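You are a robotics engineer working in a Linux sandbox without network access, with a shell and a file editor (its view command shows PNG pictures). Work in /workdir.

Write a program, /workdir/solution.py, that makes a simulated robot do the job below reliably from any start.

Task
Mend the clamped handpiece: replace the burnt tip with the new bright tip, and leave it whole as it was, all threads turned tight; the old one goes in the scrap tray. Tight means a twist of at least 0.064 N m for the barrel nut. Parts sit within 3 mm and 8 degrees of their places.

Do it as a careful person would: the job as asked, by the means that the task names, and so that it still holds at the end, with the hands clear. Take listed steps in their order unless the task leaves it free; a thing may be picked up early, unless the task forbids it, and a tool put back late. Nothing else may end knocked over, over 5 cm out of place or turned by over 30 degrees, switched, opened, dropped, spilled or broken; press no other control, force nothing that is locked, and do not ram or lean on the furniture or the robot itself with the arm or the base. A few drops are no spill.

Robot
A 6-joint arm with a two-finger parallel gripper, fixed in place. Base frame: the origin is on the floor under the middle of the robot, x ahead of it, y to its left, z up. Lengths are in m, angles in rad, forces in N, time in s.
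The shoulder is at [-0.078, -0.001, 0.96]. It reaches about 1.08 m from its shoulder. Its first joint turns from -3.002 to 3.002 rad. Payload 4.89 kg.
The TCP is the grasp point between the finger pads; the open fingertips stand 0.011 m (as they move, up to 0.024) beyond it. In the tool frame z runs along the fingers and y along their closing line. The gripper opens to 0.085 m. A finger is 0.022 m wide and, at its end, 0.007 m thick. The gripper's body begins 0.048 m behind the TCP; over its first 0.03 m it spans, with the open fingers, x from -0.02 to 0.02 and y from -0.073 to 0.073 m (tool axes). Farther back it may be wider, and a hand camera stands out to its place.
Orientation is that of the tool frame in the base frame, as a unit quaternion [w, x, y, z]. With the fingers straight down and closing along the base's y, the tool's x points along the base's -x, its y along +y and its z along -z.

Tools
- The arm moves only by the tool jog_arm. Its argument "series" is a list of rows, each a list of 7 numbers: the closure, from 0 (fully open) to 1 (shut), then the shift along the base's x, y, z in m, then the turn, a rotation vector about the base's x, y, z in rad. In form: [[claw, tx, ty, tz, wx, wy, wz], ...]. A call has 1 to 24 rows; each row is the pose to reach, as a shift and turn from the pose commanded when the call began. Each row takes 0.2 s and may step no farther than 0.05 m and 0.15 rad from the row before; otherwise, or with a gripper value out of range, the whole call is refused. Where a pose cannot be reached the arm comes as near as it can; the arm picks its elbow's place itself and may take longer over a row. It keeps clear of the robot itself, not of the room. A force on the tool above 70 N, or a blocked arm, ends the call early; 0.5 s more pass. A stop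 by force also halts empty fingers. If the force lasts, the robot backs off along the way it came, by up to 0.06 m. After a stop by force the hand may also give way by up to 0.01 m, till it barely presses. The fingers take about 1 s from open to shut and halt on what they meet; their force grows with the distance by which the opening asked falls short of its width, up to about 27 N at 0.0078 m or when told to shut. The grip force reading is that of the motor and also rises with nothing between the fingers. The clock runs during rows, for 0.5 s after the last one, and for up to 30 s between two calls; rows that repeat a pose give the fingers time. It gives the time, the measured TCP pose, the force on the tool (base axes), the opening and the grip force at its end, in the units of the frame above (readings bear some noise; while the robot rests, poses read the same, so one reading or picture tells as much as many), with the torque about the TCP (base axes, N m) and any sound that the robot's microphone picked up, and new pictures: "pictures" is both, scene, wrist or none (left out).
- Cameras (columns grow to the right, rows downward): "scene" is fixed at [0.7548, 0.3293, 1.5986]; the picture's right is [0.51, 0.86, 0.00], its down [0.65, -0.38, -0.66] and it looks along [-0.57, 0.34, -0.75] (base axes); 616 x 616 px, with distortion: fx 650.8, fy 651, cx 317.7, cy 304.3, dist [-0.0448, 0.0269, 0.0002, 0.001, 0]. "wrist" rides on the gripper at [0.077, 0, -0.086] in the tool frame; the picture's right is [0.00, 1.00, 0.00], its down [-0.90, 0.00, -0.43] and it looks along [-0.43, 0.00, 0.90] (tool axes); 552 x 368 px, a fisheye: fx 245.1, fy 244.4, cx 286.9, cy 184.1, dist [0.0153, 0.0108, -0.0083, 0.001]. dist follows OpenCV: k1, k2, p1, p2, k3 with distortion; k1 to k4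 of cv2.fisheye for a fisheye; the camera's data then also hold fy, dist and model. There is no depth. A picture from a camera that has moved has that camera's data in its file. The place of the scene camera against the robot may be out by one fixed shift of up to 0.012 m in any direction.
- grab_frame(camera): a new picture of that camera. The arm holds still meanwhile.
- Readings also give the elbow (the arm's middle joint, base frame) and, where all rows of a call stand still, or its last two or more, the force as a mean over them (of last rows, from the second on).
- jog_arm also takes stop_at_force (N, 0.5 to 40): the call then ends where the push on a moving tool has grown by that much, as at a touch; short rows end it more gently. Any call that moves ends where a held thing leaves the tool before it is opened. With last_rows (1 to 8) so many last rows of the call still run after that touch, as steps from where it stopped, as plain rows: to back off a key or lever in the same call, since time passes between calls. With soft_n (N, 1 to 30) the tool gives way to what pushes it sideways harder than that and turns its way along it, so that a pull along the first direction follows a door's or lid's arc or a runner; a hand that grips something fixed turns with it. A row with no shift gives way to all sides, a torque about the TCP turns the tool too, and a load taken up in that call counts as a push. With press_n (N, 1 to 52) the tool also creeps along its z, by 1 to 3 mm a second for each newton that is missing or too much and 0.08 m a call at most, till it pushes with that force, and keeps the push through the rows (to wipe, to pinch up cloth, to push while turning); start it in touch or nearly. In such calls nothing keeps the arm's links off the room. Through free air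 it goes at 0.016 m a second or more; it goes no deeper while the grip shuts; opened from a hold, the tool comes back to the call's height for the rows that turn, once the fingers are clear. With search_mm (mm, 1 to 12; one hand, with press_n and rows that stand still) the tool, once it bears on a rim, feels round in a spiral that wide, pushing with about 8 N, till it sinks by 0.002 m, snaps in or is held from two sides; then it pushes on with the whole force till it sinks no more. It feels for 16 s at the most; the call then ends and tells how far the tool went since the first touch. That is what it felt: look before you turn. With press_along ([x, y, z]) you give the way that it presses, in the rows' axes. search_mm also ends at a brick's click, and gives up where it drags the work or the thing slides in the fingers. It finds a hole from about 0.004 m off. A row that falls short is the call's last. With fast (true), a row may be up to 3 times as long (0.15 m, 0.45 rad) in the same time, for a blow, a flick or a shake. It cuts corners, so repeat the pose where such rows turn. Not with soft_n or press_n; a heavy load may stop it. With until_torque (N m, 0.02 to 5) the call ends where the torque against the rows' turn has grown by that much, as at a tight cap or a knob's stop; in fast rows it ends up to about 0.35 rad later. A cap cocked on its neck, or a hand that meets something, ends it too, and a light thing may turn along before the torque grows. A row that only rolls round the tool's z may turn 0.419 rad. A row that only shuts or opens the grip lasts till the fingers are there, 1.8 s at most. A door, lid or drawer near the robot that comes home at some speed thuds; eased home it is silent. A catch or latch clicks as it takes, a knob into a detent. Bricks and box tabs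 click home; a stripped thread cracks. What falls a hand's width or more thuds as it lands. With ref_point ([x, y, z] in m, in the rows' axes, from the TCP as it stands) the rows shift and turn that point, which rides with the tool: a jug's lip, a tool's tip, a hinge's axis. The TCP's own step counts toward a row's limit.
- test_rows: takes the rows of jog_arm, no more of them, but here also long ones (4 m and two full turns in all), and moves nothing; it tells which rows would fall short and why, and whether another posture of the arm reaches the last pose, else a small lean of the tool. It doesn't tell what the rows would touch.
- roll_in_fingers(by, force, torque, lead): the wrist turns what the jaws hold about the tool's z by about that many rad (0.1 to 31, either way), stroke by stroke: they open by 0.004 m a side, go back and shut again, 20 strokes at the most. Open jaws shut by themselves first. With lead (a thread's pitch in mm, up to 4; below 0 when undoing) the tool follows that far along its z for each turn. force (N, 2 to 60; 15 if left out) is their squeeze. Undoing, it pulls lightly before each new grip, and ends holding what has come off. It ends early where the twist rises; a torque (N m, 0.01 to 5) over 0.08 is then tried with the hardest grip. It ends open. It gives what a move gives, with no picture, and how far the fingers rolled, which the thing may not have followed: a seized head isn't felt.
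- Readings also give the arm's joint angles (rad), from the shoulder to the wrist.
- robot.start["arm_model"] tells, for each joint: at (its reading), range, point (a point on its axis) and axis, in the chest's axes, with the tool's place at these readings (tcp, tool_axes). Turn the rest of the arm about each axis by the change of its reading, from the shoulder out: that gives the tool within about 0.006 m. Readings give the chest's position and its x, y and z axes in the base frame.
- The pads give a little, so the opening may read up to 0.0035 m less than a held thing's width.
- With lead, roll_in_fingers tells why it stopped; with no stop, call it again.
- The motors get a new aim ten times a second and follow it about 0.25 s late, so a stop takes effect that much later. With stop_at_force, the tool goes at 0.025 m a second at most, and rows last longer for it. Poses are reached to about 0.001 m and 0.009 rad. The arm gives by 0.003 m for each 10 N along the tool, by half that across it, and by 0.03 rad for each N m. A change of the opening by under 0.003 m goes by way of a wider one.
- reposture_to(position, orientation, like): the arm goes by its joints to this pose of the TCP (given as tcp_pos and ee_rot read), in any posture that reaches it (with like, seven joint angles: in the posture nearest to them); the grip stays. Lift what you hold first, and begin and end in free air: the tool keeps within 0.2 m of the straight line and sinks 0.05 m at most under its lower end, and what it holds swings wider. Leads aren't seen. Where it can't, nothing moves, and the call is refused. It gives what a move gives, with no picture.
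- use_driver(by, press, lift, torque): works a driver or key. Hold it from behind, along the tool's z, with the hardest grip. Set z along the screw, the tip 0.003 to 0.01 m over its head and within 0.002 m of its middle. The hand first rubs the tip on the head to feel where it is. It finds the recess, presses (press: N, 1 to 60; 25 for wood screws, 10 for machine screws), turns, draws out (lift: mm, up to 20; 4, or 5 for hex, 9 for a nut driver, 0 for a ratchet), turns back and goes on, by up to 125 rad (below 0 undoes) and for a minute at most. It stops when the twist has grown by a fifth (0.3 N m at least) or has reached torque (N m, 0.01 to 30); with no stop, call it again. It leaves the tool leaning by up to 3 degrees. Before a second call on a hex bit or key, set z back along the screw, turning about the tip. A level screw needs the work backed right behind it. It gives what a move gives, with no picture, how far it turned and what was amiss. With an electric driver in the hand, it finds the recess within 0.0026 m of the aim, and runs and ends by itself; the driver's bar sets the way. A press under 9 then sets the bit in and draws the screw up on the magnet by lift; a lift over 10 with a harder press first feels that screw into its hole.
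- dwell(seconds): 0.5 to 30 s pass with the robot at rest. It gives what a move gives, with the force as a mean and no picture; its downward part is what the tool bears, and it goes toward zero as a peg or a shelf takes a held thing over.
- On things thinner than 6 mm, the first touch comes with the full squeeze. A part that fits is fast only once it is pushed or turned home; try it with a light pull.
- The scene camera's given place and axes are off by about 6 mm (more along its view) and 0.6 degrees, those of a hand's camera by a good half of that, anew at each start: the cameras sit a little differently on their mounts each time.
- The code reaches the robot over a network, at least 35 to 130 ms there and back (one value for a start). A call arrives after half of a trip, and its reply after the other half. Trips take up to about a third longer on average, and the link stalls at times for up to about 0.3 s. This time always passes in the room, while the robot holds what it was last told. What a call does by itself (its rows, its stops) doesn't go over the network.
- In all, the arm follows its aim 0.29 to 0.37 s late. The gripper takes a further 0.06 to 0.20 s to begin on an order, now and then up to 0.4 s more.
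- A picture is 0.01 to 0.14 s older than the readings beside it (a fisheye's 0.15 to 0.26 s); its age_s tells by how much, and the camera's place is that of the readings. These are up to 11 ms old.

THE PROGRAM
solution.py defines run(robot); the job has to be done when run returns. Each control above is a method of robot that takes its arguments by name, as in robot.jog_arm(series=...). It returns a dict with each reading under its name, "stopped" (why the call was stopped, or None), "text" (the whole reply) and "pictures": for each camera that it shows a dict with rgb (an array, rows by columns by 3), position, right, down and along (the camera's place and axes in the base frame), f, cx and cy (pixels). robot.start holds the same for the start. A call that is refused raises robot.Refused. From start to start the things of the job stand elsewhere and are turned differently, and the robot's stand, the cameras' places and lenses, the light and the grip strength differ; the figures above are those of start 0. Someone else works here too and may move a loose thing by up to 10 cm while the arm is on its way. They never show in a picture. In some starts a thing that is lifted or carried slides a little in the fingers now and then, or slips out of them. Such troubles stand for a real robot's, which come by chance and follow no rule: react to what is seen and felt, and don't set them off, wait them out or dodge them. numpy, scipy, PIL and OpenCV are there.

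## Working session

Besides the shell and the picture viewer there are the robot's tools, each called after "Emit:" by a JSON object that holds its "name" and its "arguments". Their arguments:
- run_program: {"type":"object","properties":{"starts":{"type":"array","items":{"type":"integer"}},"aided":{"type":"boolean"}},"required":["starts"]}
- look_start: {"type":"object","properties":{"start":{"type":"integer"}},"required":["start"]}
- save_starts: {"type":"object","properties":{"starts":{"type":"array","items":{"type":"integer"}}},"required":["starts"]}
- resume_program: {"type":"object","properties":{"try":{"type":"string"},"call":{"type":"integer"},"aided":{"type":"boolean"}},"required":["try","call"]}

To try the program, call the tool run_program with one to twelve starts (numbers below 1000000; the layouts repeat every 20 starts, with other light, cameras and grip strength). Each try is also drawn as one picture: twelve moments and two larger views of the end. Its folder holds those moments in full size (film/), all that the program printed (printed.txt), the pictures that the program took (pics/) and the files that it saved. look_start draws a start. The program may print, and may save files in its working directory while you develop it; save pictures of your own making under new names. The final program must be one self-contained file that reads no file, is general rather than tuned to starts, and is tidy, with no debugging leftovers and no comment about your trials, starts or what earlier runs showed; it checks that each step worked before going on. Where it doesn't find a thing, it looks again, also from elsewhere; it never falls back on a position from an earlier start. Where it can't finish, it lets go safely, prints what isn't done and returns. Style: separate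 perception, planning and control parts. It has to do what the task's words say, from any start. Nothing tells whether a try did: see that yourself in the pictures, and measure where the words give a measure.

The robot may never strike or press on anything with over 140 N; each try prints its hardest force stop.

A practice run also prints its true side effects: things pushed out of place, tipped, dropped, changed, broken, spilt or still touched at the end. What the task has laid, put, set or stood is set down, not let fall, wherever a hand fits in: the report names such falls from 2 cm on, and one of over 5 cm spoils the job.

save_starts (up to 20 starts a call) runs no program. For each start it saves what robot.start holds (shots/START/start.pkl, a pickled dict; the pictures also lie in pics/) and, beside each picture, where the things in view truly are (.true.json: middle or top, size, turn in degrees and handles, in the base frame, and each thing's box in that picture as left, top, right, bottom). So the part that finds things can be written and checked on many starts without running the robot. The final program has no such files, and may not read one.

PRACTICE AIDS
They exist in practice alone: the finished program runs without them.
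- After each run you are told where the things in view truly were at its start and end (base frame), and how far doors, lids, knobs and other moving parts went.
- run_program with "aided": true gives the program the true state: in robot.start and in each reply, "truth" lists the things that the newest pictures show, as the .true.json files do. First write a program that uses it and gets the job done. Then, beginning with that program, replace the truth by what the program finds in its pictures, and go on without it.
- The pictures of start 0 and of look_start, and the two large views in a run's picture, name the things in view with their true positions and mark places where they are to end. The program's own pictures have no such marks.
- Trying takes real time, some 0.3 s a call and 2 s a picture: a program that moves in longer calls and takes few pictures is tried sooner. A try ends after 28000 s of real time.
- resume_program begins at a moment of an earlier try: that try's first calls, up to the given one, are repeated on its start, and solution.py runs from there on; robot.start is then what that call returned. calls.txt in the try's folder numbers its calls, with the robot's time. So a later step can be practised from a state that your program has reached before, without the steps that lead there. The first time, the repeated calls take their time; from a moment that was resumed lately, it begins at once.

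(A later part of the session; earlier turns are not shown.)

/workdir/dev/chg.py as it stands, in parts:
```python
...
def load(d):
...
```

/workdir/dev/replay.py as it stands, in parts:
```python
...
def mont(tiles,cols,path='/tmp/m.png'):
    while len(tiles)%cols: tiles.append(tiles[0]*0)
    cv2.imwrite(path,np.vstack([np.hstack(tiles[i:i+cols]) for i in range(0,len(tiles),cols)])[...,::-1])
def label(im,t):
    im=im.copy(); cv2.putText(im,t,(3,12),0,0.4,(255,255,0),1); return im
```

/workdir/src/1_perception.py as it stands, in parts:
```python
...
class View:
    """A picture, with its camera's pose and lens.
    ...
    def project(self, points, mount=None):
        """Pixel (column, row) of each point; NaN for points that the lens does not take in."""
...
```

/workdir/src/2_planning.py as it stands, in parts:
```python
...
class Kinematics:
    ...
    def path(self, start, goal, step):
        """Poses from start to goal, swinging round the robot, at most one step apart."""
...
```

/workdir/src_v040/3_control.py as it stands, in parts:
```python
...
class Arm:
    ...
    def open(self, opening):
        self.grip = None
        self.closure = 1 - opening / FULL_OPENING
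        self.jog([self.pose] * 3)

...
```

Emit:
{"name": "run_program", "arguments": {"starts": [72,73,74,75,76,77,78,79,80,81,82,83]}}

```text
start 72: the program ran to its end; ended at 716 s after 201 calls; force stops 0; side effects: none; picture: runs/040_start72/film.png
truly, at the start (base frame, m): bright tip middle [0.456, 0.57, 0.79], turned 43.0 degrees; barrel nut middle [0.375, 0.643, 0.913], turned 45.0 degrees; burnt tip middle [0.375, 0.643, 0.931], turned 45.0 degrees; scrap top [0.437, 0.718, 0.764], turned 72.0 degrees; charger plug middle [0.251, 0.739, 0.802], turned -135.0 degrees
truly, at the end (base frame, m): bright tip middle [0.375, 0.643, 0.931], turned 101.0 degrees; barrel nut middle [0.375, 0.643, 0.913], turned -134.0 degrees; burnt tip middle [0.432, 0.719, 0.767], turned -107.0 degrees; scrap top [0.437, 0.719, 0.764], turned 72.0 degrees; charger plug middle [0.251, 0.739, 0.802], turned -135.0 degrees; scrap tray middle [0.437, 0.719, 0.769], turned 72.0 degrees; tip rack middle [0.44, 0.555, 0.77], turned 43.0 degrees; dead board middle [0.361, 0.813, 0.761], turned -129.0 degrees; donor board middle [0.41, 0.863, 0.761], turned -132.0 degrees; charger cord middle [0.268, 0.91, 0.78]; white usb-a plug middle [0.38, 0.947, 0.764], turned -162.0 degrees; phone cell middle [0.495, 0.933, 0.763], turned -139.0 degrees
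Done: the bright tip is fitted, the nut is tight and the burnt tip is in the tray.

start 73: the program ran to its end; ended at 706 s after 201 calls; force stops 0; side effects: none; picture: runs/040_start73/film.png
truly, at the start (base frame, m): bright tip middle [0.735, 0.136, 0.79], turned -37.0 degrees; barrel nut middle [0.77, 0.24, 0.913], turned 0.0 degrees; scrap top [0.855, 0.16, 0.764], turned 0.0 degrees
truly, at the end (base frame, m): barrel nut middle [0.77, 0.24, 0.913], turned 106.0 degrees; burnt tip middle [0.856, 0.162, 0.767], turned -179.0 degrees; scrap top [0.854, 0.16, 0.764], turned 0.0 degrees; charger plug middle [0.75, 0.395, 0.802], turned 180.0 degrees; tip rack middle [0.718, 0.149, 0.77], turned -37.0 degrees; scrap tray middle [0.854, 0.16, 0.769], turned 0.0 degrees; dead board middle [0.88, 0.37, 0.761], turned -174.0 degrees; donor board middle [0.95, 0.37, 0.761], turned -177.0 degrees; charger cord middle [0.883, 0.504, 0.78]; white usb-a plug middle [0.988, 0.451, 0.764], turned 153.0 degrees; phone cell middle [1.06, 0.36, 0.763], turned 176.0 degrees
Done: the bright tip is fitted, the nut is tight and the burnt tip is in the tray.

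start 74: the program ran to its end; ended at 686 s after 187 calls; force stops 0; side effects: none; picture: runs/040_start74/film.png
truly, at the start (base frame, m): bright tip middle [0.414, 0.556, 0.79], turned 26.0 degrees; barrel nut middle [0.304, 0.573, 0.913], turned 45.0 degrees; burnt tip middle [0.304, 0.573, 0.931], turned 45.0 degrees; scrap top [0.364, 0.637, 0.764], turned 127.0 degrees
truly, at the end (base frame, m): bright tip middle [0.304, 0.573, 0.931], turned 42.0 degrees; barrel nut middle [0.304, 0.573, 0.913], turned 154.0 degrees; burnt tip middle [0.363, 0.632, 0.767], turned 120.0 degrees; scrap top [0.364, 0.637, 0.764], turned 127.0 degrees; charger plug middle [0.18, 0.668, 0.802], turned -135.0 degrees; scrap tray middle [0.364, 0.637, 0.769], turned 127.0 degrees; tip rack middle [0.394, 0.546, 0.77], turned 26.0 degrees; dead board middle [0.29, 0.743, 0.761], turned -129.0 degrees; donor board middle [0.339, 0.792, 0.761], turned -132.0 degrees; charger cord middle [0.198, 0.839, 0.78]; white usb-a plug middle [0.309, 0.876, 0.764], turned -162.0 degrees; phone cell middle [0.424, 0.863, 0.763], turned -139.0 degrees
Done: the bright tip is fitted, the nut is tight and the burnt tip is in the tray.

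start 75: the program ran to its end; ended at 682 s after 198 calls; force stops 0; side effects: none; picture: runs/040_start75/film.png
truly, at the start (base frame, m): bright tip middle [0.443, 0.589, 0.79], turned 45.0 degrees; barrel nut middle [0.41, 0.679, 0.913], turned 45.0 degrees; burnt tip middle [0.41, 0.679, 0.931], turned 45.0 degrees; scrap top [0.53, 0.626, 0.764], turned -71.0 degrees
truly, at the end (base frame, m): bright tip middle [0.41, 0.679, 0.931], turned 35.0 degrees; barrel nut middle [0.41, 0.679, 0.913], turned 130.0 degrees; burnt tip middle [0.527, 0.621, 0.767], turned -39.0 degrees; scrap top [0.529, 0.626, 0.764], turned -71.0 degrees; charger plug middle [0.286, 0.774, 0.802], turned -135.0 degrees; tip rack middle [0.427, 0.573, 0.77], turned 45.0 degrees; scrap tray middle [0.529, 0.626, 0.769], turned -71.0 degrees; dead board middle [0.396, 0.849, 0.761], turned -129.0 degrees; donor board middle [0.445, 0.898, 0.761], turned -132.0 degrees; charger cord middle [0.304, 0.945, 0.78]; white usb-a plug middle [0.415, 0.982, 0.764], turned -162.0 degrees; phone cell middle [0.53, 0.969, 0.763], turned -139.0 degrees
Done: the bright tip is fitted, the nut is tight and the burnt tip is in the tray.

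start 76: the program ran to its end; ended at 706 s after 198 calls; force stops 0; side effects: none; picture: runs/040_start76/film.png
truly, at the start (base frame, m): bright tip middle [0.639, 0.065, 0.79], turned -12.0 degrees; barrel nut middle [0.67, 0.19, 0.913], turned 0.0 degrees; burnt tip middle [0.67, 0.19, 0.931], turned 0.0 degrees; scrap top [0.73, 0.071, 0.764], turned -130.0 degrees
truly, at the end (base frame, m): bright tip middle [0.67, 0.19, 0.931], turned 33.0 degrees; barrel nut middle [0.67, 0.19, 0.913], turned 82.0 degrees; burnt tip middle [0.732, 0.074, 0.767], turned -124.0 degrees; scrap top [0.729, 0.071, 0.764], turned -130.0 degrees; charger plug middle [0.65, 0.345, 0.802], turned 180.0 degrees; scrap tray middle [0.729, 0.071, 0.769], turned -130.0 degrees; tip rack middle [0.618, 0.069, 0.77], turned -12.0 degrees; dead board middle [0.78, 0.32, 0.761], turned -174.0 degrees; donor board middle [0.85, 0.32, 0.761], turned -177.0 degrees; charger cord middle [0.783, 0.453, 0.78]; white usb-a plug middle [0.888, 0.4, 0.764], turned 153.0 degrees; phone cell middle [0.96, 0.31, 0.763], turned 176.0 degrees
Done: the bright tip is fitted, the nut is tight and the burnt tip is in the tray.

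start 77: the program ran to its end; ended at 733 s after 195 calls; force stops 0; side effects: none; picture: runs/040_start77/film.png
truly, at the start (base frame, m): bright tip middle [0.763, 0.113, 0.79], turned -8.0 degrees; barrel nut middle [0.77, 0.24, 0.913], turned 0.0 degrees; burnt tip middle [0.77, 0.24, 0.931], turned 0.0 degrees; scrap top [0.852, 0.196, 0.764], turned 118.0 degrees
truly, at the end (base frame, m): bright tip middle [0.77, 0.24, 0.931], turned -24.0 degrees; barrel nut middle [0.77, 0.24, 0.913], turned 156.0 degrees; burnt tip middle [0.849, 0.194, 0.767], turned -57.0 degrees; scrap top [0.852, 0.196, 0.764], turned 118.0 degrees; charger plug middle [0.75, 0.395, 0.802], turned 180.0 degrees; scrap tray middle [0.852, 0.196, 0.769], turned 118.0 degrees; tip rack middle [0.741, 0.116, 0.77], turned -8.0 degrees; dead board middle [0.88, 0.37, 0.761], turned -174.0 degrees; donor board middle [0.95, 0.37, 0.761], turned -177.0 degrees; charger cord middle [0.883, 0.504, 0.78]; white usb-a plug middle [0.988, 0.451, 0.764], turned 153.0 degrees; phone cell middle [1.06, 0.36, 0.763], turned 176.0 degrees
Note: the barrel nut slipped out of the fingers.
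Done: the bright tip is fitted, the nut is tight and the burnt tip is in the tray.

start 78: the program ran to its end; ended at 719 s after 205 calls; force stops 0; side effects: none; picture: runs/040_start78/film.png
truly, at the start (base frame, m): bright tip middle [0.326, 0.681, 0.79], turned -94.0 degrees; barrel nut middle [0.44, 0.68, 0.913], turned -90.0 degrees; scrap top [0.445, 0.589, 0.764], turned 146.0 degrees
truly, at the end (base frame, m): bright tip middle [0.44, 0.68, 0.931], turned -124.0 degrees; barrel nut middle [0.44, 0.68, 0.913], turned -58.0 degrees; burnt tip middle [0.449, 0.588, 0.767], turned 175.0 degrees; scrap top [0.444, 0.589, 0.764], turned 146.0 degrees; charger plug middle [0.595, 0.7, 0.802], turned 90.0 degrees; scrap tray middle [0.444, 0.589, 0.769], turned 146.0 degrees; tip rack middle [0.327, 0.703, 0.77], turned -95.0 degrees; dead board middle [0.57, 0.57, 0.761], turned 96.0 degrees; donor board middle [0.57, 0.5, 0.761], turned 93.0 degrees; charger cord middle [0.704, 0.567, 0.78]; white usb-a plug middle [0.651, 0.462, 0.764], turned 63.0 degrees; phone cell middle [0.56, 0.39, 0.763], turned 86.0 degrees
Done: the bright tip is fitted, the nut is tight and the burnt tip is in the tray.

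start 79: the program ran to its end; ended at 702 s after 189 calls; force stops 0; side effects: none; picture: runs/040_start79/film.png
truly, at the start (base frame, m): bright tip middle [0.678, 0.136, 0.79], turned -1.0 degrees; barrel nut middle [0.72, 0.24, 0.913], turned 0.0 degrees; burnt tip middle [0.72, 0.24, 0.931], turned 0.0 degrees; scrap top [0.757, 0.14, 0.764], turned 27.0 degrees; tip rack middle [0.656, 0.136, 0.77], turned -1.0 degrees; scrap tray middle [0.757, 0.14, 0.769], turned 27.0 degrees
truly, at the end (base frame, m): bright tip middle [0.72, 0.24, 0.931], turned 82.0 degrees; barrel nut middle [0.72, 0.24, 0.913], turned 84.0 degrees; burnt tip middle [0.756, 0.145, 0.767], turned -149.0 degrees; scrap top [0.757, 0.14, 0.764], turned 27.0 degrees; charger plug middle [0.7, 0.395, 0.802], turned 180.0 degrees; scrap tray middle [0.757, 0.14, 0.769], turned 27.0 degrees; tip rack middle [0.656, 0.136, 0.77], turned -1.0 degrees; dead board middle [0.83, 0.37, 0.761], turned -174.0 degrees; donor board middle [0.9, 0.37, 0.761], turned -177.0 degrees; charger cord middle [0.833, 0.503, 0.78]; white usb-a plug middle [0.938, 0.45, 0.764], turned 153.0 degrees; phone cell middle [1.01, 0.36, 0.763], turned 176.0 degrees
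Done: the bright tip is fitted, the nut is tight and the burnt tip is in the tray.

start 80: the program ran to its end; ended at 704 s after 188 calls; force stops 0; side effects: none; picture: runs/040_start80/film.png
truly, at the start (base frame, m): bright tip middle [0.438, 0.602, 0.79], turned 58.0 degrees; barrel nut middle [0.41, 0.679, 0.913], turned 45.0 degrees; burnt tip middle [0.41, 0.679, 0.931], turned 45.0 degrees; scrap top [0.538, 0.646, 0.764], turned 114.0 degrees
truly, at the end (base frame, m): bright tip middle [0.41, 0.679, 0.931], turned 131.0 degrees; barrel nut middle [0.41, 0.679, 0.913], turned 16.0 degrees; burnt tip middle [0.539, 0.645, 0.767], turned -39.0 degrees; scrap top [0.539, 0.647, 0.764], turned 114.0 degrees; charger plug middle [0.286, 0.774, 0.802], turned -135.0 degrees; tip rack middle [0.427, 0.584, 0.77], turned 58.0 degrees; scrap tray middle [0.539, 0.647, 0.769], turned 114.0 degrees; dead board middle [0.396, 0.849, 0.761], turned -129.0 degrees; donor board middle [0.445, 0.898, 0.761], turned -132.0 degrees; charger cord middle [0.304, 0.945, 0.78]; white usb-a plug middle [0.415, 0.982, 0.764], turned -162.0 degrees; phone cell middle [0.53, 0.969, 0.763], turned -139.0 degrees
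Done: the bright tip is fitted, the nut is tight and the burnt tip is in the tray.

start 81: the program ran to its end; ended at 679 s after 189 calls; force stops 0; side effects: none; picture: runs/040_start81/film.png
truly, at the start (base frame, m): bright tip middle [0.529, 0.112, 0.79], turned 7.0 degrees; barrel nut middle [0.57, 0.19, 0.913], turned 0.0 degrees; burnt tip middle [0.57, 0.19, 0.931], turned 0.0 degrees; scrap top [0.615, 0.064, 0.764], turned 133.0 degrees
truly, at the end (base frame, m): bright tip middle [0.57, 0.19, 0.931], turned 70.0 degrees; barrel nut middle [0.57, 0.19, 0.913], turned 87.0 degrees; burnt tip middle [0.617, 0.066, 0.767], turned 138.0 degrees; scrap top [0.615, 0.064, 0.764], turned 133.0 degrees; charger plug middle [0.55, 0.345, 0.802], turned 180.0 degrees; tip rack middle [0.508, 0.109, 0.77], turned 6.0 degrees; scrap tray middle [0.615, 0.064, 0.769], turned 133.0 degrees; dead board middle [0.68, 0.32, 0.761], turned -174.0 degrees; donor board middle [0.75, 0.32, 0.761], turned -177.0 degrees; charger cord middle [0.683, 0.454, 0.78]; white usb-a plug middle [0.788, 0.401, 0.764], turned 153.0 degrees; phone cell middle [0.86, 0.31, 0.763], turned 176.0 degrees
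Done: the bright tip is fitted, the nut is tight and the burnt tip is in the tray.

start 82: the program ran to its end; ended at 670 s after 181 calls; force stops 0; side effects: none; picture: runs/040_start82/film.png
truly, at the start (base frame, m): bright tip middle [0.734, 0.037, 0.79], turned 0.0 degrees; barrel nut middle [0.72, 0.19, 0.913], turned 0.0 degrees; burnt tip middle [0.72, 0.19, 0.931], turned 0.0 degrees; scrap top [0.804, 0.176, 0.764], turned -100.0 degrees
truly, at the end (base frame, m): bright tip middle [0.72, 0.19, 0.931], turned 63.0 degrees; barrel nut middle [0.72, 0.19, 0.913], turned 56.0 degrees; burnt tip middle [0.806, 0.177, 0.767], turned -128.0 degrees; scrap top [0.804, 0.176, 0.764], turned -100.0 degrees; charger plug middle [0.7, 0.345, 0.802], turned 180.0 degrees; scrap tray middle [0.804, 0.176, 0.769], turned -100.0 degrees; tip rack middle [0.712, 0.038, 0.77], turned 0.0 degrees; dead board middle [0.83, 0.32, 0.761], turned -174.0 degrees; donor board middle [0.9, 0.32, 0.761], turned -177.0 degrees; charger cord middle [0.833, 0.454, 0.78]; white usb-a plug middle [0.938, 0.401, 0.764], turned 153.0 degrees; phone cell middle [1.01, 0.31, 0.763], turned 176.0 degrees
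Done: the bright tip is fitted, the nut is tight and the burnt tip is in the tray.

start 83: the program ran to its end; ended at 701 s after 188 calls; force stops 0; side effects: none; picture: runs/040_start83/film.png
truly, at the start (base frame, m): bright tip middle [0.551, -0.496, 0.79], turned -52.0 degrees; barrel nut middle [0.608, -0.339, 0.913], turned -45.0 degrees; burnt tip middle [0.608, -0.339, 0.931], turned -45.0 degrees; scrap top [0.612, -0.424, 0.764], turned 120.0 degrees; charger plug middle [0.704, -0.216, 0.802], turned 135.0 degrees; scrap tray middle [0.612, -0.424, 0.769], turned 120.0 degrees; tip rack middle [0.538, -0.479, 0.77], turned -52.0 degrees
truly, at the end (base frame, m): bright tip middle [0.608, -0.339, 0.931], turned 56.0 degrees; barrel nut middle [0.608, -0.339, 0.913], turned 21.0 degrees; burnt tip middle [0.613, -0.427, 0.767], turned 125.0 degrees; scrap top [0.612, -0.423, 0.764], turned 120.0 degrees; charger plug middle [0.704, -0.216, 0.802], turned 135.0 degrees; scrap tray middle [0.612, -0.423, 0.769], turned 120.0 degrees; tip rack middle [0.539, -0.48, 0.77], turned -53.0 degrees; dead board middle [0.778, -0.325, 0.761], turned 141.0 degrees; donor board middle [0.827, -0.375, 0.761], turned 138.0 degrees; charger cord middle [0.875, -0.233, 0.78]; white usb-a plug middle [0.911, -0.345, 0.764], turned 108.0 degrees; phone cell middle [0.898, -0.46, 0.763], turned 131.0 degrees
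Done: the bright tip is fitted, the nut is tight and the burnt tip is in the tray.
```

View /workdir/runs/040_start73/film.png

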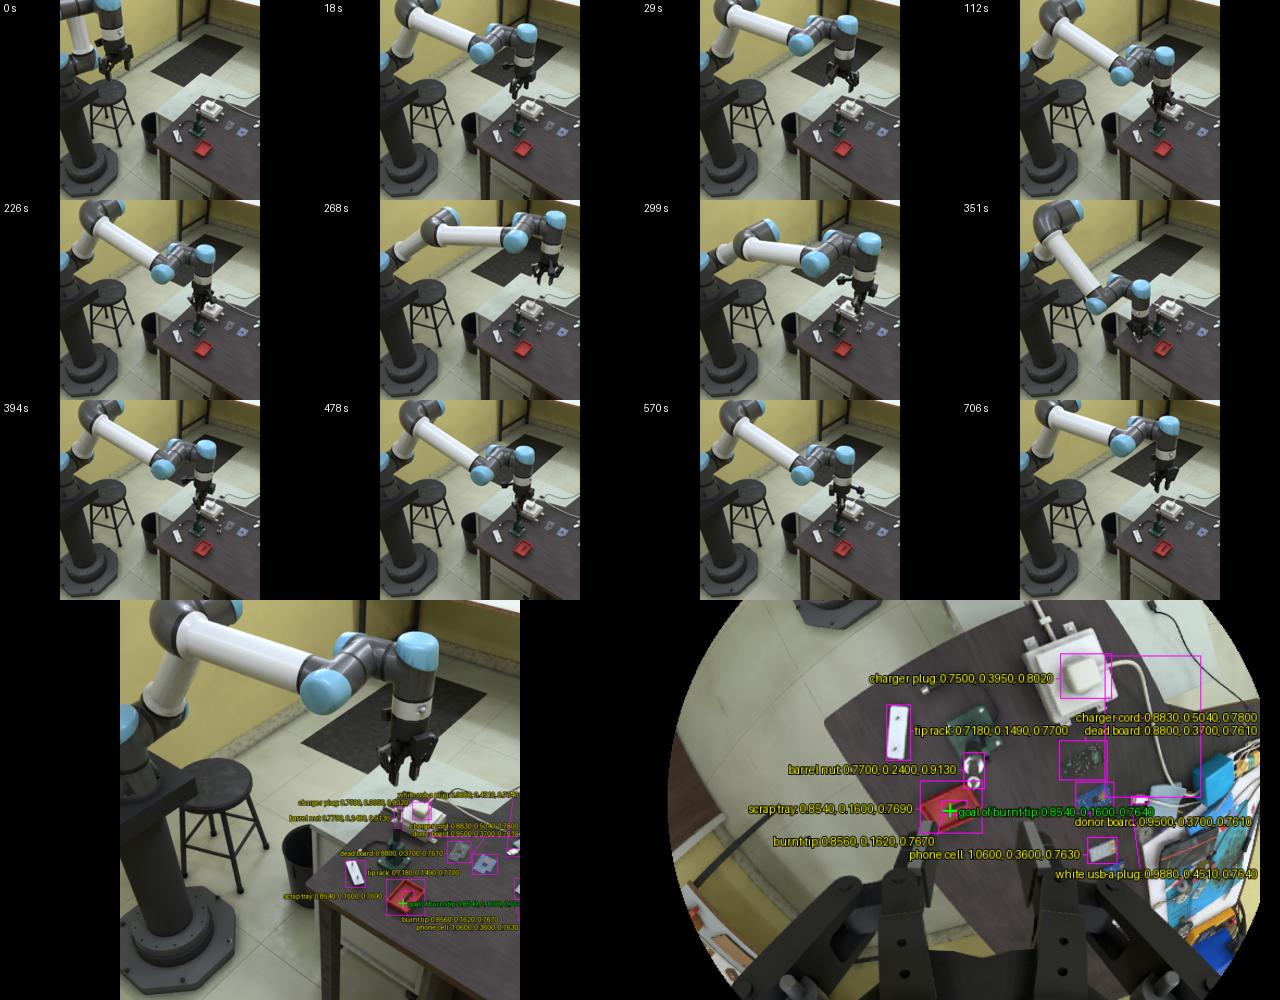

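```bash
cd /workdir && ls runs/040_start73/film runs/040_start73/pics | head -70; awk '{print}' runs/040_start77/calls.txt | cut -c1-150 | sed -n '1,3p;125,175p'
```

```text
runs/040_start73/film:
00_0s.png
01_18s.png
02_29s.png
03_112s.png
04_226s.png
05_268s.png
06_299s.png
07_351s.png
08_394s.png
09_478s.png
10_570s.png
11_706s.png

runs/040_start73/pics:
000_scene.json
000_scene.png
000_wrist.json
000_wrist.png
004_wrist.json
004_wrist.png
008_wrist.json
008_wrist.png
011_wrist.json
011_wrist.png
015_wrist.json
015_wrist.png
019_wrist.json
019_wrist.png
022_wrist.json
022_wrist.png
051_wrist.json
051_wrist.png
069_wrist.json
069_wrist.png
086_wrist.json
086_wrist.png
091_wrist.json
091_wrist.png
107_wrist.json
107_wrist.png
111_wrist.json
111_wrist.png
116_wrist.json
116_wrist.png
169_wrist.json
169_wrist.png
172_wrist.json
172_wrist.png
177_wrist.json
177_wrist.png
1 3.8 s jog_arm
2 4.9 s jog_arm
3 5.0 s grab_frame
125 423.2 s jog_arm
126 425.6 s jog_arm
127 426.9 s jog_arm
128 427.9 s jog_arm
129 429.2 s jog_arm
130 433.9 s jog_arm
131 434.9 s jog_arm
132 436.6 s jog_arm
133 437.9 s jog_arm
134 439.7 s jog_arm
135 440.9 s jog_arm
136 442.0 s dwell
137 444.1 s jog_arm
138 445.2 s dwell
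139 446.9 s jog_arm
140 448.7 s jog_arm
141 451.0 s jog_arm
142 452.4 s jog_arm
143 454.6 s jog_arm
144 456.6 s jog_arm
145 456.7 s grab_frame
146 460.0 s jog_arm
147 464.1 s jog_arm
148 465.5 s jog_arm
149 467.1 s jog_arm
150 468.3 s jog_arm
151 468.4 s grab_frame
152 469.8 s jog_arm
153 474.6 s jog_arm
154 475.5 s jog_arm
155 476.4 s jog_arm
156 478.2 s jog_arm
157 479.7 s jog_arm
158 481.4 s jog_arm
159 483.8 s jog_arm
160 485.1 s jog_arm
161 486.8 s jog_arm
162 488.1 s jog_arm
163 492.3 s jog_arm
164 493.6 s jog_arm
165 496.3 s jog_arm
166 497.3 s jog_arm
167 498.2 s jog_arm
168 509.9 s jog_arm
169 511.0 s dwell
170 512.6 s jog_arm
171 514.3 s jog_arm
172 516.6 s jog_arm
173 518.0 s jog_arm
174 518.9 s jog_arm
175 520.2 s jog_arm
```

```bash
cd /workdir && python - <<'E'
import sys,json; sys.path.insert(0,'dev')
from replay import *
d='runs/040_start73'
tiles=[]
for n in ('011','107','169','172'):
    im=cv2.imread(f'{d}/pics/{n}_wrist.png')[...,::-1]; j=json.load(open(f'{d}/pics/{n}_wrist.json')); j['rgb']=im
    u,v=View(j).project(np.array([0.77,0.24,0.92])); 
    if np.isnan(u): continue
    c=cv2.getRectSubPix(np.ascontiguousarray(im),(110,110),(float(u),float(v)))
    tiles.append(label(cv2.resize(c,(330,330),interpolation=cv2.INTER_CUBIC),n))
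j=json.load(open(f'{d}/pics/000_scene.json'))
for f in ('00_0s','06_299s','11_706s'):
    im=cv2.imread(f'{d}/film/{f}.png')[...,::-1]; j['rgb']=im
    u,v=View(j).project(np.array([0.77,0.24,0.92]))*im.shape[0]/616
    c=cv2.getRectSubPix(np.ascontiguousarray(im),(66,66),(float(u),float(v)))
    tiles.append(label(cv2.resize(c,(330,330),interpolation=cv2.INTER_CUBIC),f))
mont(tiles,4)
E
```

```text
(no output)
```

View /tmp/m.png

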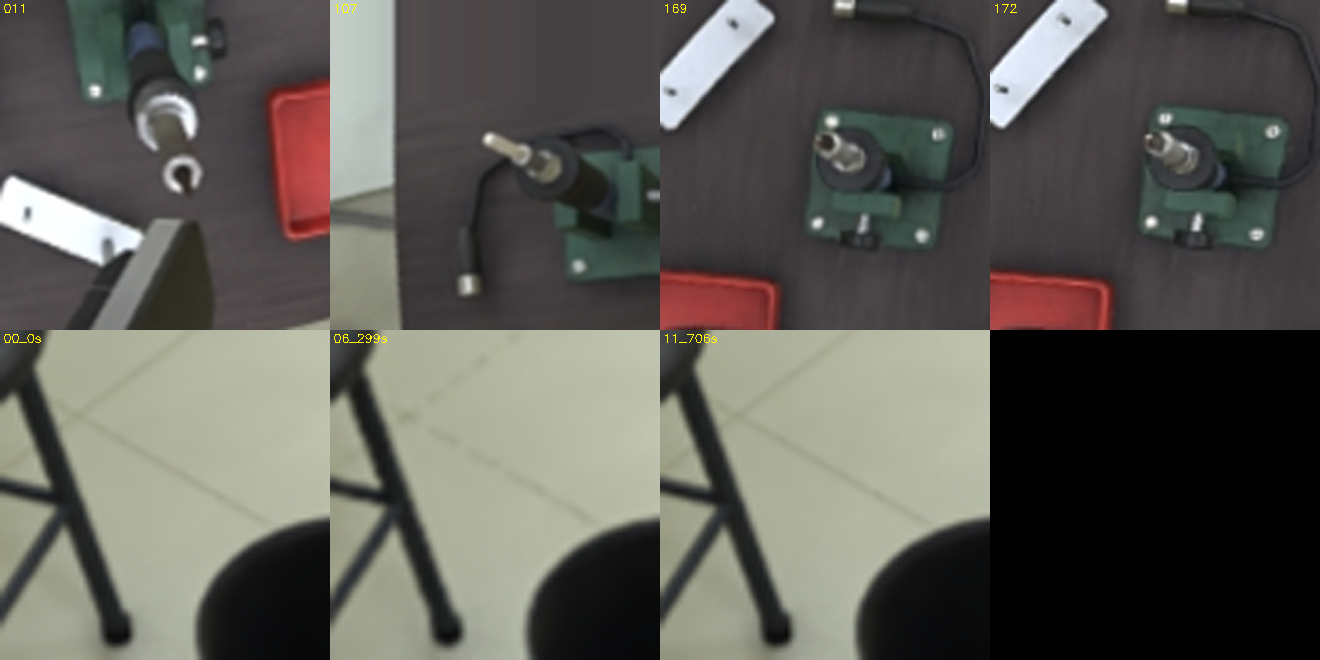

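```bash
cd /workdir && cmp solution.py dev/solution_v040.py && echo same && wc -l solution.py && ls && cat solution.py | head -400
```

```text
same
1634 solution.py
__pycache__
build.sh
dbg.sh
dev
inj.sh
pics
runs
shots
solution.py
src
src_v035
src_v036
src_v040
src_v1
start0
"""Change the tip of a clamped soldering handpiece.

The barrel nut is unscrewed and stood on the bench, the burnt tip is laid in the scrap tray,
the bright tip is pushed on the heater, and the nut is screwed back and tightened. A part that
slips out of the fingers is looked for and taken up again.

Parts of this file: the dimensions of the things, perception (pictures to places), planning
(places to poses), control (poses to motions), and the job that ties them together.
Lengths are in m, angles in rad, forces in N. Places are in the robot's base frame.
"""
from contextlib import contextmanager
from dataclasses import dataclass, field, replace
from functools import partial
from itertools import product

import cv2
import numpy as np
from scipy import ndimage
from scipy.optimize import least_squares, minimize
from scipy.spatial.distance import cdist
from scipy.spatial.transform import Rotation

# ------------------------------------------------------------------------------------------
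# Dimensions. Heights are counted from the bench top, whose own height is measured.
# ------------------------------------------------------------------------------------------
USUAL_BENCH_HEIGHT = 0.75       # only aims the first look
WORK_RADIUS = 0.34              # of the bench that is mapped about the handpiece
SCREW_SPACING = 0.050           # the clamp's four screws form a square about the handpiece
SCREW_HEIGHT = 0.0107
PLATE_SIZE = (0.062, 0.062)     # of the clamp's foot
KNOB_REACH, KNOB_TOP = 0.032, 0.05
JAW_REACH, JAW_TOP = 0.023, 0.075
HANDLE_RADIUS = 0.013
HANDPIECE_TOP = 0.192
THREAD_PITCH_MM = 0.75
THREAD_LENGTH = 0.0045

RACK_SIZE = (0.076, 0.026)
RACK_HEIGHT = 0.009
PEG_OFFSET = 0.022              # from the rack's middle to either peg

TRAY_SIZE = (0.080, 0.056)
TRAY_HEIGHT = 0.017
TRAY_FLOOR = 0.004

UP = np.array([0.0, 0.0, 1.0])


@dataclass(frozen=True)
class Part:
    """A round part of the handpiece."""
    name: str
    outline: tuple              # pairs of a distance from its foot and its radius there
    tones: tuple                # sets of weights of log red, green and blue by which it stands out
    lying_tilt: float           # of its axis from the upright, when it lies on the bench
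    seat: float                 # height of its foot when it has slid down the handpiece
    post_top: float             # height of the top that it is passed over
    hang: float                 # from the TCP down to its foot, when it is held upright
    waist: float                # from its foot to where the fingers' corners take it when it lies

    @property
    def length(self):
        return self.outline[-1][0]

    @property
    def least_width(self):
        """The opening under which the fingers cannot be holding it."""
        return 2 * self.radius(self.waist) - 0.0018

    def radius(self, along=0.0):
        return np.interp(along, *zip(*self.outline))


BRIGHT = ((2.2, 2.2, 2.2),)
BROWN = ((5.8, 0.0, -7.8), (2.4, 0.0, 0.0))     # against the bench, and against lighter things
NUT_COLLAR = 0.013              # length of the nut's knurled collar
NUT = Part('barrel nut', ((0, 0.00875), (NUT_COLLAR, 0.00875), (0.017, 0.0046), (0.0535, 0.0046)), tones=BRIGHT,
           lying_tilt=1.675, seat=0.1305, post_top=HANDPIECE_TOP, hang=0.027, waist=0.044)
NEW_TIP = Part('bright tip', ((0, 0.0032), (0.027, 0.0032), (0.029, 0.0023), (0.042, 0.0006)), tones=BRIGHT,
               lying_tilt=np.pi / 2, seat=0.150, post_top=0.175, hang=0.0305, waist=0.022)
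OLD_TIP = replace(NEW_TIP, name='burnt tip', tones=BROWN, hang=0.036)


class Unfinished(Exception):
    """The job cannot be carried on."""


def heading(angle):
    """The level unit vector at this angle from the x axis."""
    return np.array([np.cos(angle), np.sin(angle), 0.0])


def bearing(vector):
    """The angle of a vector's level part from the x axis."""
    return float(np.arctan2(vector[1], vector[0]))


def wrapped(angle, period=2 * np.pi):
    """The angle's equivalent that is nearest to zero."""
    return (angle + period / 2) % period - period / 2


def at_height(point, z):
    return np.array([point[0], point[1], z])


def level_distance(a, b):
    return float(np.hypot(a[0] - b[0], a[1] - b[1]))


# ------------------------------------------------------------------------------------------
# Perception
# ------------------------------------------------------------------------------------------
@dataclass
class Placed:
    """Where a thing is: a point of it, and the heading of its long side.

    Of a round part, the point is the middle of its foot, and its top is tipped by tilt away
    from that heading; final tells that a closer look would show it no better.
    """
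    point: np.ndarray
    yaw: float = 0.0
    tilt: float = 0.0
    final: bool = False

    def along(self, distance):
        """The point of a round part's axis at a distance from its foot."""
        axis = np.cos(self.tilt) * UP - np.sin(self.tilt) * heading(self.yaw)
        return self.point + np.multiply.outer(distance, axis)

    def contains(self, points, size):
        """Whether points lie over an oblong of this size that has its middle here."""
        offsets = np.asarray(points)[..., :2] - self.point[:2]
        return ((np.abs(offsets @ heading(self.yaw)[:2]) < size[0] / 2)
                & (np.abs(offsets @ heading(self.yaw + np.pi / 2)[:2]) < size[1] / 2))


class View:
    """A picture, with its camera's pose and lens.

    mount corrects the camera's pose: a shift and a rotation vector, in the camera's axes.
    blind_row is the first row of the picture in which the robot's own fingers may show.
    """

    def __init__(self, picture, mount=np.zeros(6), blind_row=np.inf):
        self.picture = picture
        self.blind_row = blind_row
        self.rgb = np.asarray(picture['rgb'], np.float32)
        given = np.column_stack([picture['right'], picture['down'], picture['along']])
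        given = Rotation.from_matrix(given)
        self.position = np.asarray(picture['position'], float) + given.apply(mount[:3])
        self.axes = (given * Rotation.from_rotvec(mount[3:])).as_matrix()

    def remounted(self, mount):
        return View(self.picture, mount, self.blind_row)

    def project(self, points, mount=None):
        """Pixel (column, row) of each point; NaN for points that the lens does not take in."""
        local = (np.asarray(points, float) - self.position) @ self.axes
        if mount is not None:
            local = (local - mount[:3]) @ Rotation.from_rotvec(mount[3:]).as_matrix()
        x, y, z = np.moveaxis(local, -1, 0)
        lens = self.picture
        k = lens['dist']
        off_axis = np.arctan2(np.hypot(x, y), z)
        if lens['model'] == 'fisheye':
            t = off_axis ** 2
            gain = off_axis * (1 + t * (k[0] + t * (k[1] + t * (k[2] + t * k[3]))))
            gain = np.where(off_axis < 1.05, gain / np.maximum(np.hypot(x, y), 1e-9), np.nan)
            u, v = x * gain, y * gain
        else:
            depth = np.where(off_axis < 0.8, z, np.nan)
            a, b = x / depth, y / depth
            t = a * a + b * b
            gain = 1 + t * (k[0] + t * (k[1] + t * k[4]))
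            u = a * gain + 2 * k[2] * a * b + k[3] * (t + 2 * a * a)
            v = b * gain + 2 * k[3] * a * b + k[2] * (t + 2 * b * b)
        return np.stack([lens['f'] * u + lens['cx'], lens['fy'] * v + lens['cy']], -1)

    def colours(self, points):
        """The colour seen at each point of a 2-D array of points, and whether it is in view."""
        pixels = np.nan_to_num(self.project(points), nan=-10.0).astype(np.float32)
        columns, rows = pixels[..., 0], pixels[..., 1]
        height, width = self.rgb.shape[:2]
        seen = (columns > 1) & (columns < width - 2) & (rows > 1)
        seen &= rows < min(height - 2, self.blind_row)
        rgb = cv2.remap(self.rgb, columns, rows, cv2.INTER_LINEAR, borderMode=cv2.BORDER_REPLICATE)
        return rgb, seen

    def on_level(self, point, z):
        """Where the line of sight through a point meets the level z."""
        ray = point - self.position
        return self.position + ray * (z - self.position[2]) / ray[2]


class Plan:
    """A view redrawn as a map of the level through its centre."""

    def __init__(self, view, centre, radius, cell):
        self.view = view
        self.cell = cell
        steps = np.arange(-round(radius / cell), round(radius / cell) + 1) * cell
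        x, y = np.meshgrid(centre[0] + steps, centre[1] + steps)
        self.points = np.stack([x, y, np.full_like(x, centre[2])], -1)
        self.rgb, self.seen = view.colours(self.points)
        self.range = np.hypot(x - centre[0], y - centre[1])

    def filled(self, image):
        """The image, with its median in the places that are out of view."""
        usual = np.median(image[self.seen]) if self.seen.any() else 0.0
        return np.where(self.seen, image, usual).astype(np.float32)

    def best(self, score):
        """The highest score, and the point that has it."""
        index = np.unravel_index(np.argmax(score), score.shape)
        return float(score[index]), self.points[index]

    def hidden_by(self, centres, radii):
        """The cells that a chain of balls hides from the camera."""
        eye, corner = self.view.position, self.points[0, 0]
        mask = np.zeros(self.seen.shape, np.uint8)
        for centre, radius in zip(centres, radii):
            gain = (eye[2] - corner[2]) / max(eye[2] - centre[2], 0.01)
            x, y, _ = np.rint(16 * (eye + gain * (centre - eye) - corner) / self.cell)
            cv2.circle(mask, (int(x), int(y)), round(16 * gain * radius / self.cell), 1, -1, shift=4)
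        return mask > 0

    def inside(self, oblong, size, margin):
        """The cells within an oblong that is widened by a margin."""
        return oblong.contains(self.points, np.add(size, 2 * margin))


def lightness(rgb):
    return np.log(rgb.mean(-1) + 10)


def greenness(rgb):
    red, green, blue = np.moveaxis(rgb, -1, 0)
    return np.minimum(green - red, 3 * (green - blue) + 8) / (green + 15)


def redness(rgb):
    red, green, blue = np.moveaxis(rgb, -1, 0)
    return np.clip((red - np.maximum(green, blue)) / 100, 0, 1)


def ring_mean(image, cell, inner, outer):
    """For each cell of a map, the mean over the ring between two radii about it."""
    steps = np.arange(-np.ceil(outer / cell), np.ceil(outer / cell) + 1) * cell
    distance = np.hypot(*np.meshgrid(steps, steps))
    ring = ((distance >= inner) & (distance < outer)).astype(np.float32)
    return cv2.filter2D(image.astype(np.float32), -1, ring / ring.sum())


def local_median(tone, cell):
    """For each cell of a map of log tones, the median over the few centimetres about it."""
    levels = np.uint8(np.clip(128.5 + 50 * tone, 0, 255))
    return (cv2.medianBlur(levels, 2 * round(0.024 / cell) + 1) - 128.0) / 50


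def clamp_candidates(view, centre, radius):
    """Places of the dark green patches that are about the clamp's size, likeliest first."""
    plan = Plan(view, centre, radius, 0.003)
    smooth = cv2.GaussianBlur(plan.rgb, (0, 0), 0.8)
    green = plan.seen & (greenness(smooth) > 0.15) & (smooth[..., 1] < 130)
    score = ring_mean(green, plan.cell, 0, 0.04) - 2 * ring_mean(green, plan.cell, 0.06, 0.09)
    beside_tray = ring_mean(plan.seen & (redness(smooth) > 0.5), plan.cell, 0, 0.25) > 0.008
    score = np.where(score > 0.1, score + beside_tray, 0)
    found = []
    while len(found) < 4:
        value, point = plan.best(score)
        if value <= 0:
            break
        found.append(point)
        score[np.linalg.norm(plan.points - point, axis=-1) < 0.1] = 0
    return found


def screw_points(clamp, spacing=SCREW_SPACING):
    corners = clamp.yaw + np.pi / 4 + np.arange(4) * np.pi / 2
    return np.array([clamp.point + heading(a) * spacing / np.sqrt(2) for a in corners])


def find_screws(view, near, radius, size_doubt):
    """The clamp's square of bright screws on green, placed at the depth that its size tells."""
    plan = Plan(view, near, radius + 0.06, 0.001)
    light = plan.filled(lightness(plan.rgb))
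    spots = cv2.GaussianBlur(light, (0, 0), 1.3) - cv2.GaussianBlur(light, (0, 0), 4.0)
    spots *= np.clip(2 * ring_mean(greenness(plan.rgb) > 0.1, plan.cell, 0.004, 0.007), 0, 1)
    middle = (slice(60, -60), slice(60, -60))
    best = (0.0, None, None)
    for spacing in SCREW_SPACING * (1 + np.arange(-size_doubt, size_doubt + 0.001, 0.025)):
        for yaw in np.radians(np.arange(0, 90, 2)):
            offsets = np.rint(screw_points(Placed(np.zeros(3), yaw), spacing) / plan.cell).astype(int)
            corners = np.sort([np.roll(spots, (-dy, -dx), (0, 1))[middle] for dx, dy, _ in offsets], axis=0)
            score = corners[1] + 0.5 * corners[0] + 0.25 * (corners[2] + corners[3])
            index = np.unravel_index(np.argmax(score), score.shape)
            if score[index] > best[0] and corners[1][index] > 0.06:
                best = (score[index], Placed(plan.points[middle][index], yaw), spacing)
    _, square, spacing = best
    if square is None:
        return None
    marks = {n: spot_pixel(view, point) for n, point in enumerate(screw_points(square, spacing))}
    marks = {n: pixel for n, pixel in marks.items() if pixel is not None}
    if len(marks) < 3:
        return None

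    def misses(x):
        pixels = view.project(screw_points(Placed(x[:3], x[3])))
        return np.concatenate([pixels[n] - pixel for n, pixel in marks.items()])

    fit = least_squares(misses, [*square.point, square.yaw], x_scale=[0.001, 0.001, 0.005, 0.02])
    return Placed(fit.x[:3], fit.x[3]) if np.abs(fit.fun).max() < 1.0 else None


def spot_pixel(view, point):
    """The exact pixel of a small bright spot at about this point, or None."""
    plan = Plan(view, point, 0.009, 0.0003)
    grey = plan.rgb.mean(-1)
    if not plan.seen.all():
        return None
    _, middle = plan.best(np.where(plan.range < 0.004, cv2.GaussianBlur(grey, (0, 0), 4), 0))
    for _ in range(4):
        distance = np.linalg.norm(plan.points - middle, axis=-1)
        around, brightest = np.percentile(grey[(distance > 0.0042) & (distance < 0.0055)], [70, 95])
        peak = grey[distance < 0.002].max()
        if peak < 1.35 * around or peak < 1.2 * brightest:
            return None
        weight = np.clip((grey - around) / (peak - around) - 0.2, 0, 0.4) * (distance < 0.0042)
        middle = np.tensordot(weight, plan.points, 2) / weight.sum()
    return view.project(middle)


def calibrate(views, clamp):
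    """Fit the hand camera's mount and the clamp's place to the screws seen in several views.

    The views carry no correction. Returns the mount, the clamp and the number of views that agree.
    """
    sightings = []
    for view in views:
        seen = find_screws(view, clamp.point, 0.02, 0.05)
        if seen is None:
            continue
        seen.yaw = clamp.yaw + wrapped(seen.yaw - clamp.yaw, np.pi / 2)
        marks = {n: spot_pixel(view, point) for n, point in enumerate(screw_points(seen))}
        sightings.append((view, {n: pixel for n, pixel in marks.items() if pixel is not None}))
    doubt = np.array([0.004] * 3 + [0.007] * 3)

    def view_misses(x):
        screws = screw_points(Placed(x[6:9], x[9]))
        return [(view.project(screws[list(marks)], x[:6]) - list(marks.values())).ravel()
                for view, marks in sightings]

    fit = least_squares(lambda x: np.concatenate([*view_misses(x), 0.2 * x[:6] / doubt]),
                        [0] * 6 + [*clamp.point, clamp.yaw], loss='soft_l1', f_scale=0.3, x_scale=0.001)
    agreeing = sum(np.sqrt(np.mean(miss ** 2)) < 0.6 for miss in view_misses(fit.x))
    return fit.x[:6], Placed(fit.x[6:9], fit.x[9]), agreeing


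def find_oblong(view, near, radius, size, feature, contrast):
    """A level oblong of this size that stands out by the feature on all of its sides, or None."""
    plan = Plan(view, near, radius + size[0] / 2 + 0.012, 0.002)
    image = plan.filled(feature(plan.rgb))
    middle = image.shape[0] // 2
    length, width = size
    best = (contrast, None)
    for degrees in range(0, 180, 5):
        turned = cv2.warpAffine(image, cv2.getRotationMatrix2D((middle, middle), degrees, 1), image.shape)

        def patch(along, across, extent):
            cells = [2 * int(e / plan.cell / 2) + 1 for e in extent]
            return np.roll(cv2.blur(turned, cells), (-round(across / plan.cell), -round(along / plan.cell)), (0, 1))

        inner = np.min([patch(k * length / 3, 0, (length / 3 - 0.004, width - 0.005)) for k in (-1, 0, 1)], axis=0)
        outer = np.sort([patch(k * (length / 2 + 0.004), 0, (0.006, width)) for k in (-1, 1)]
                        + [patch(0, k * (width / 2 + 0.005), (length, 0.006)) for k in (-1, 1)], axis=0)
        value, point = plan.best(np.where(plan.range <= radius, inner - 0.7 * outer[3] - 0.3 * outer[2], 0))
        if value > best[0]:
            yaw = np.radians(degrees)
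            best = (value, Placed(near + Rotation.from_rotvec(yaw * UP).apply(point - near), yaw))
    return best[1] and fit_outline(view, best[1], size, feature, contrast)


def fit_outline(view, guess, size, feature, contrast):
    """Shift and turn an oblong till its edges lie on the picture's; None unless three sides do."""
    share = np.linspace(-0.4, 0.4, 24)
    edge = np.concatenate([np.column_stack([np.full(24, s / 2), share]) for s in (1, -1)]
                          + [np.column_stack([share, np.full(24, s / 2)]) for s in (1, -1)]) * size
    outward = np.repeat([[1, 0], [-1, 0], [0, 1], [0, -1]], 24, axis=0)
    depths = np.linspace(-0.003, 0.003, 12)
    local = edge + depths[:, None, None] * outward
    weights = -np.sin(depths / 0.0035 * np.pi)
    weights /= weights[weights > 0].sum()

    def placed(x):
        return Placed(guess.point + [x[0] * 0.001, x[1] * 0.001, 0], guess.yaw + x[2] * 0.03)

    def steps(x):
        oblong = placed(x)
        axes = np.array([heading(oblong.yaw), heading(oblong.yaw + np.pi / 2)])
```

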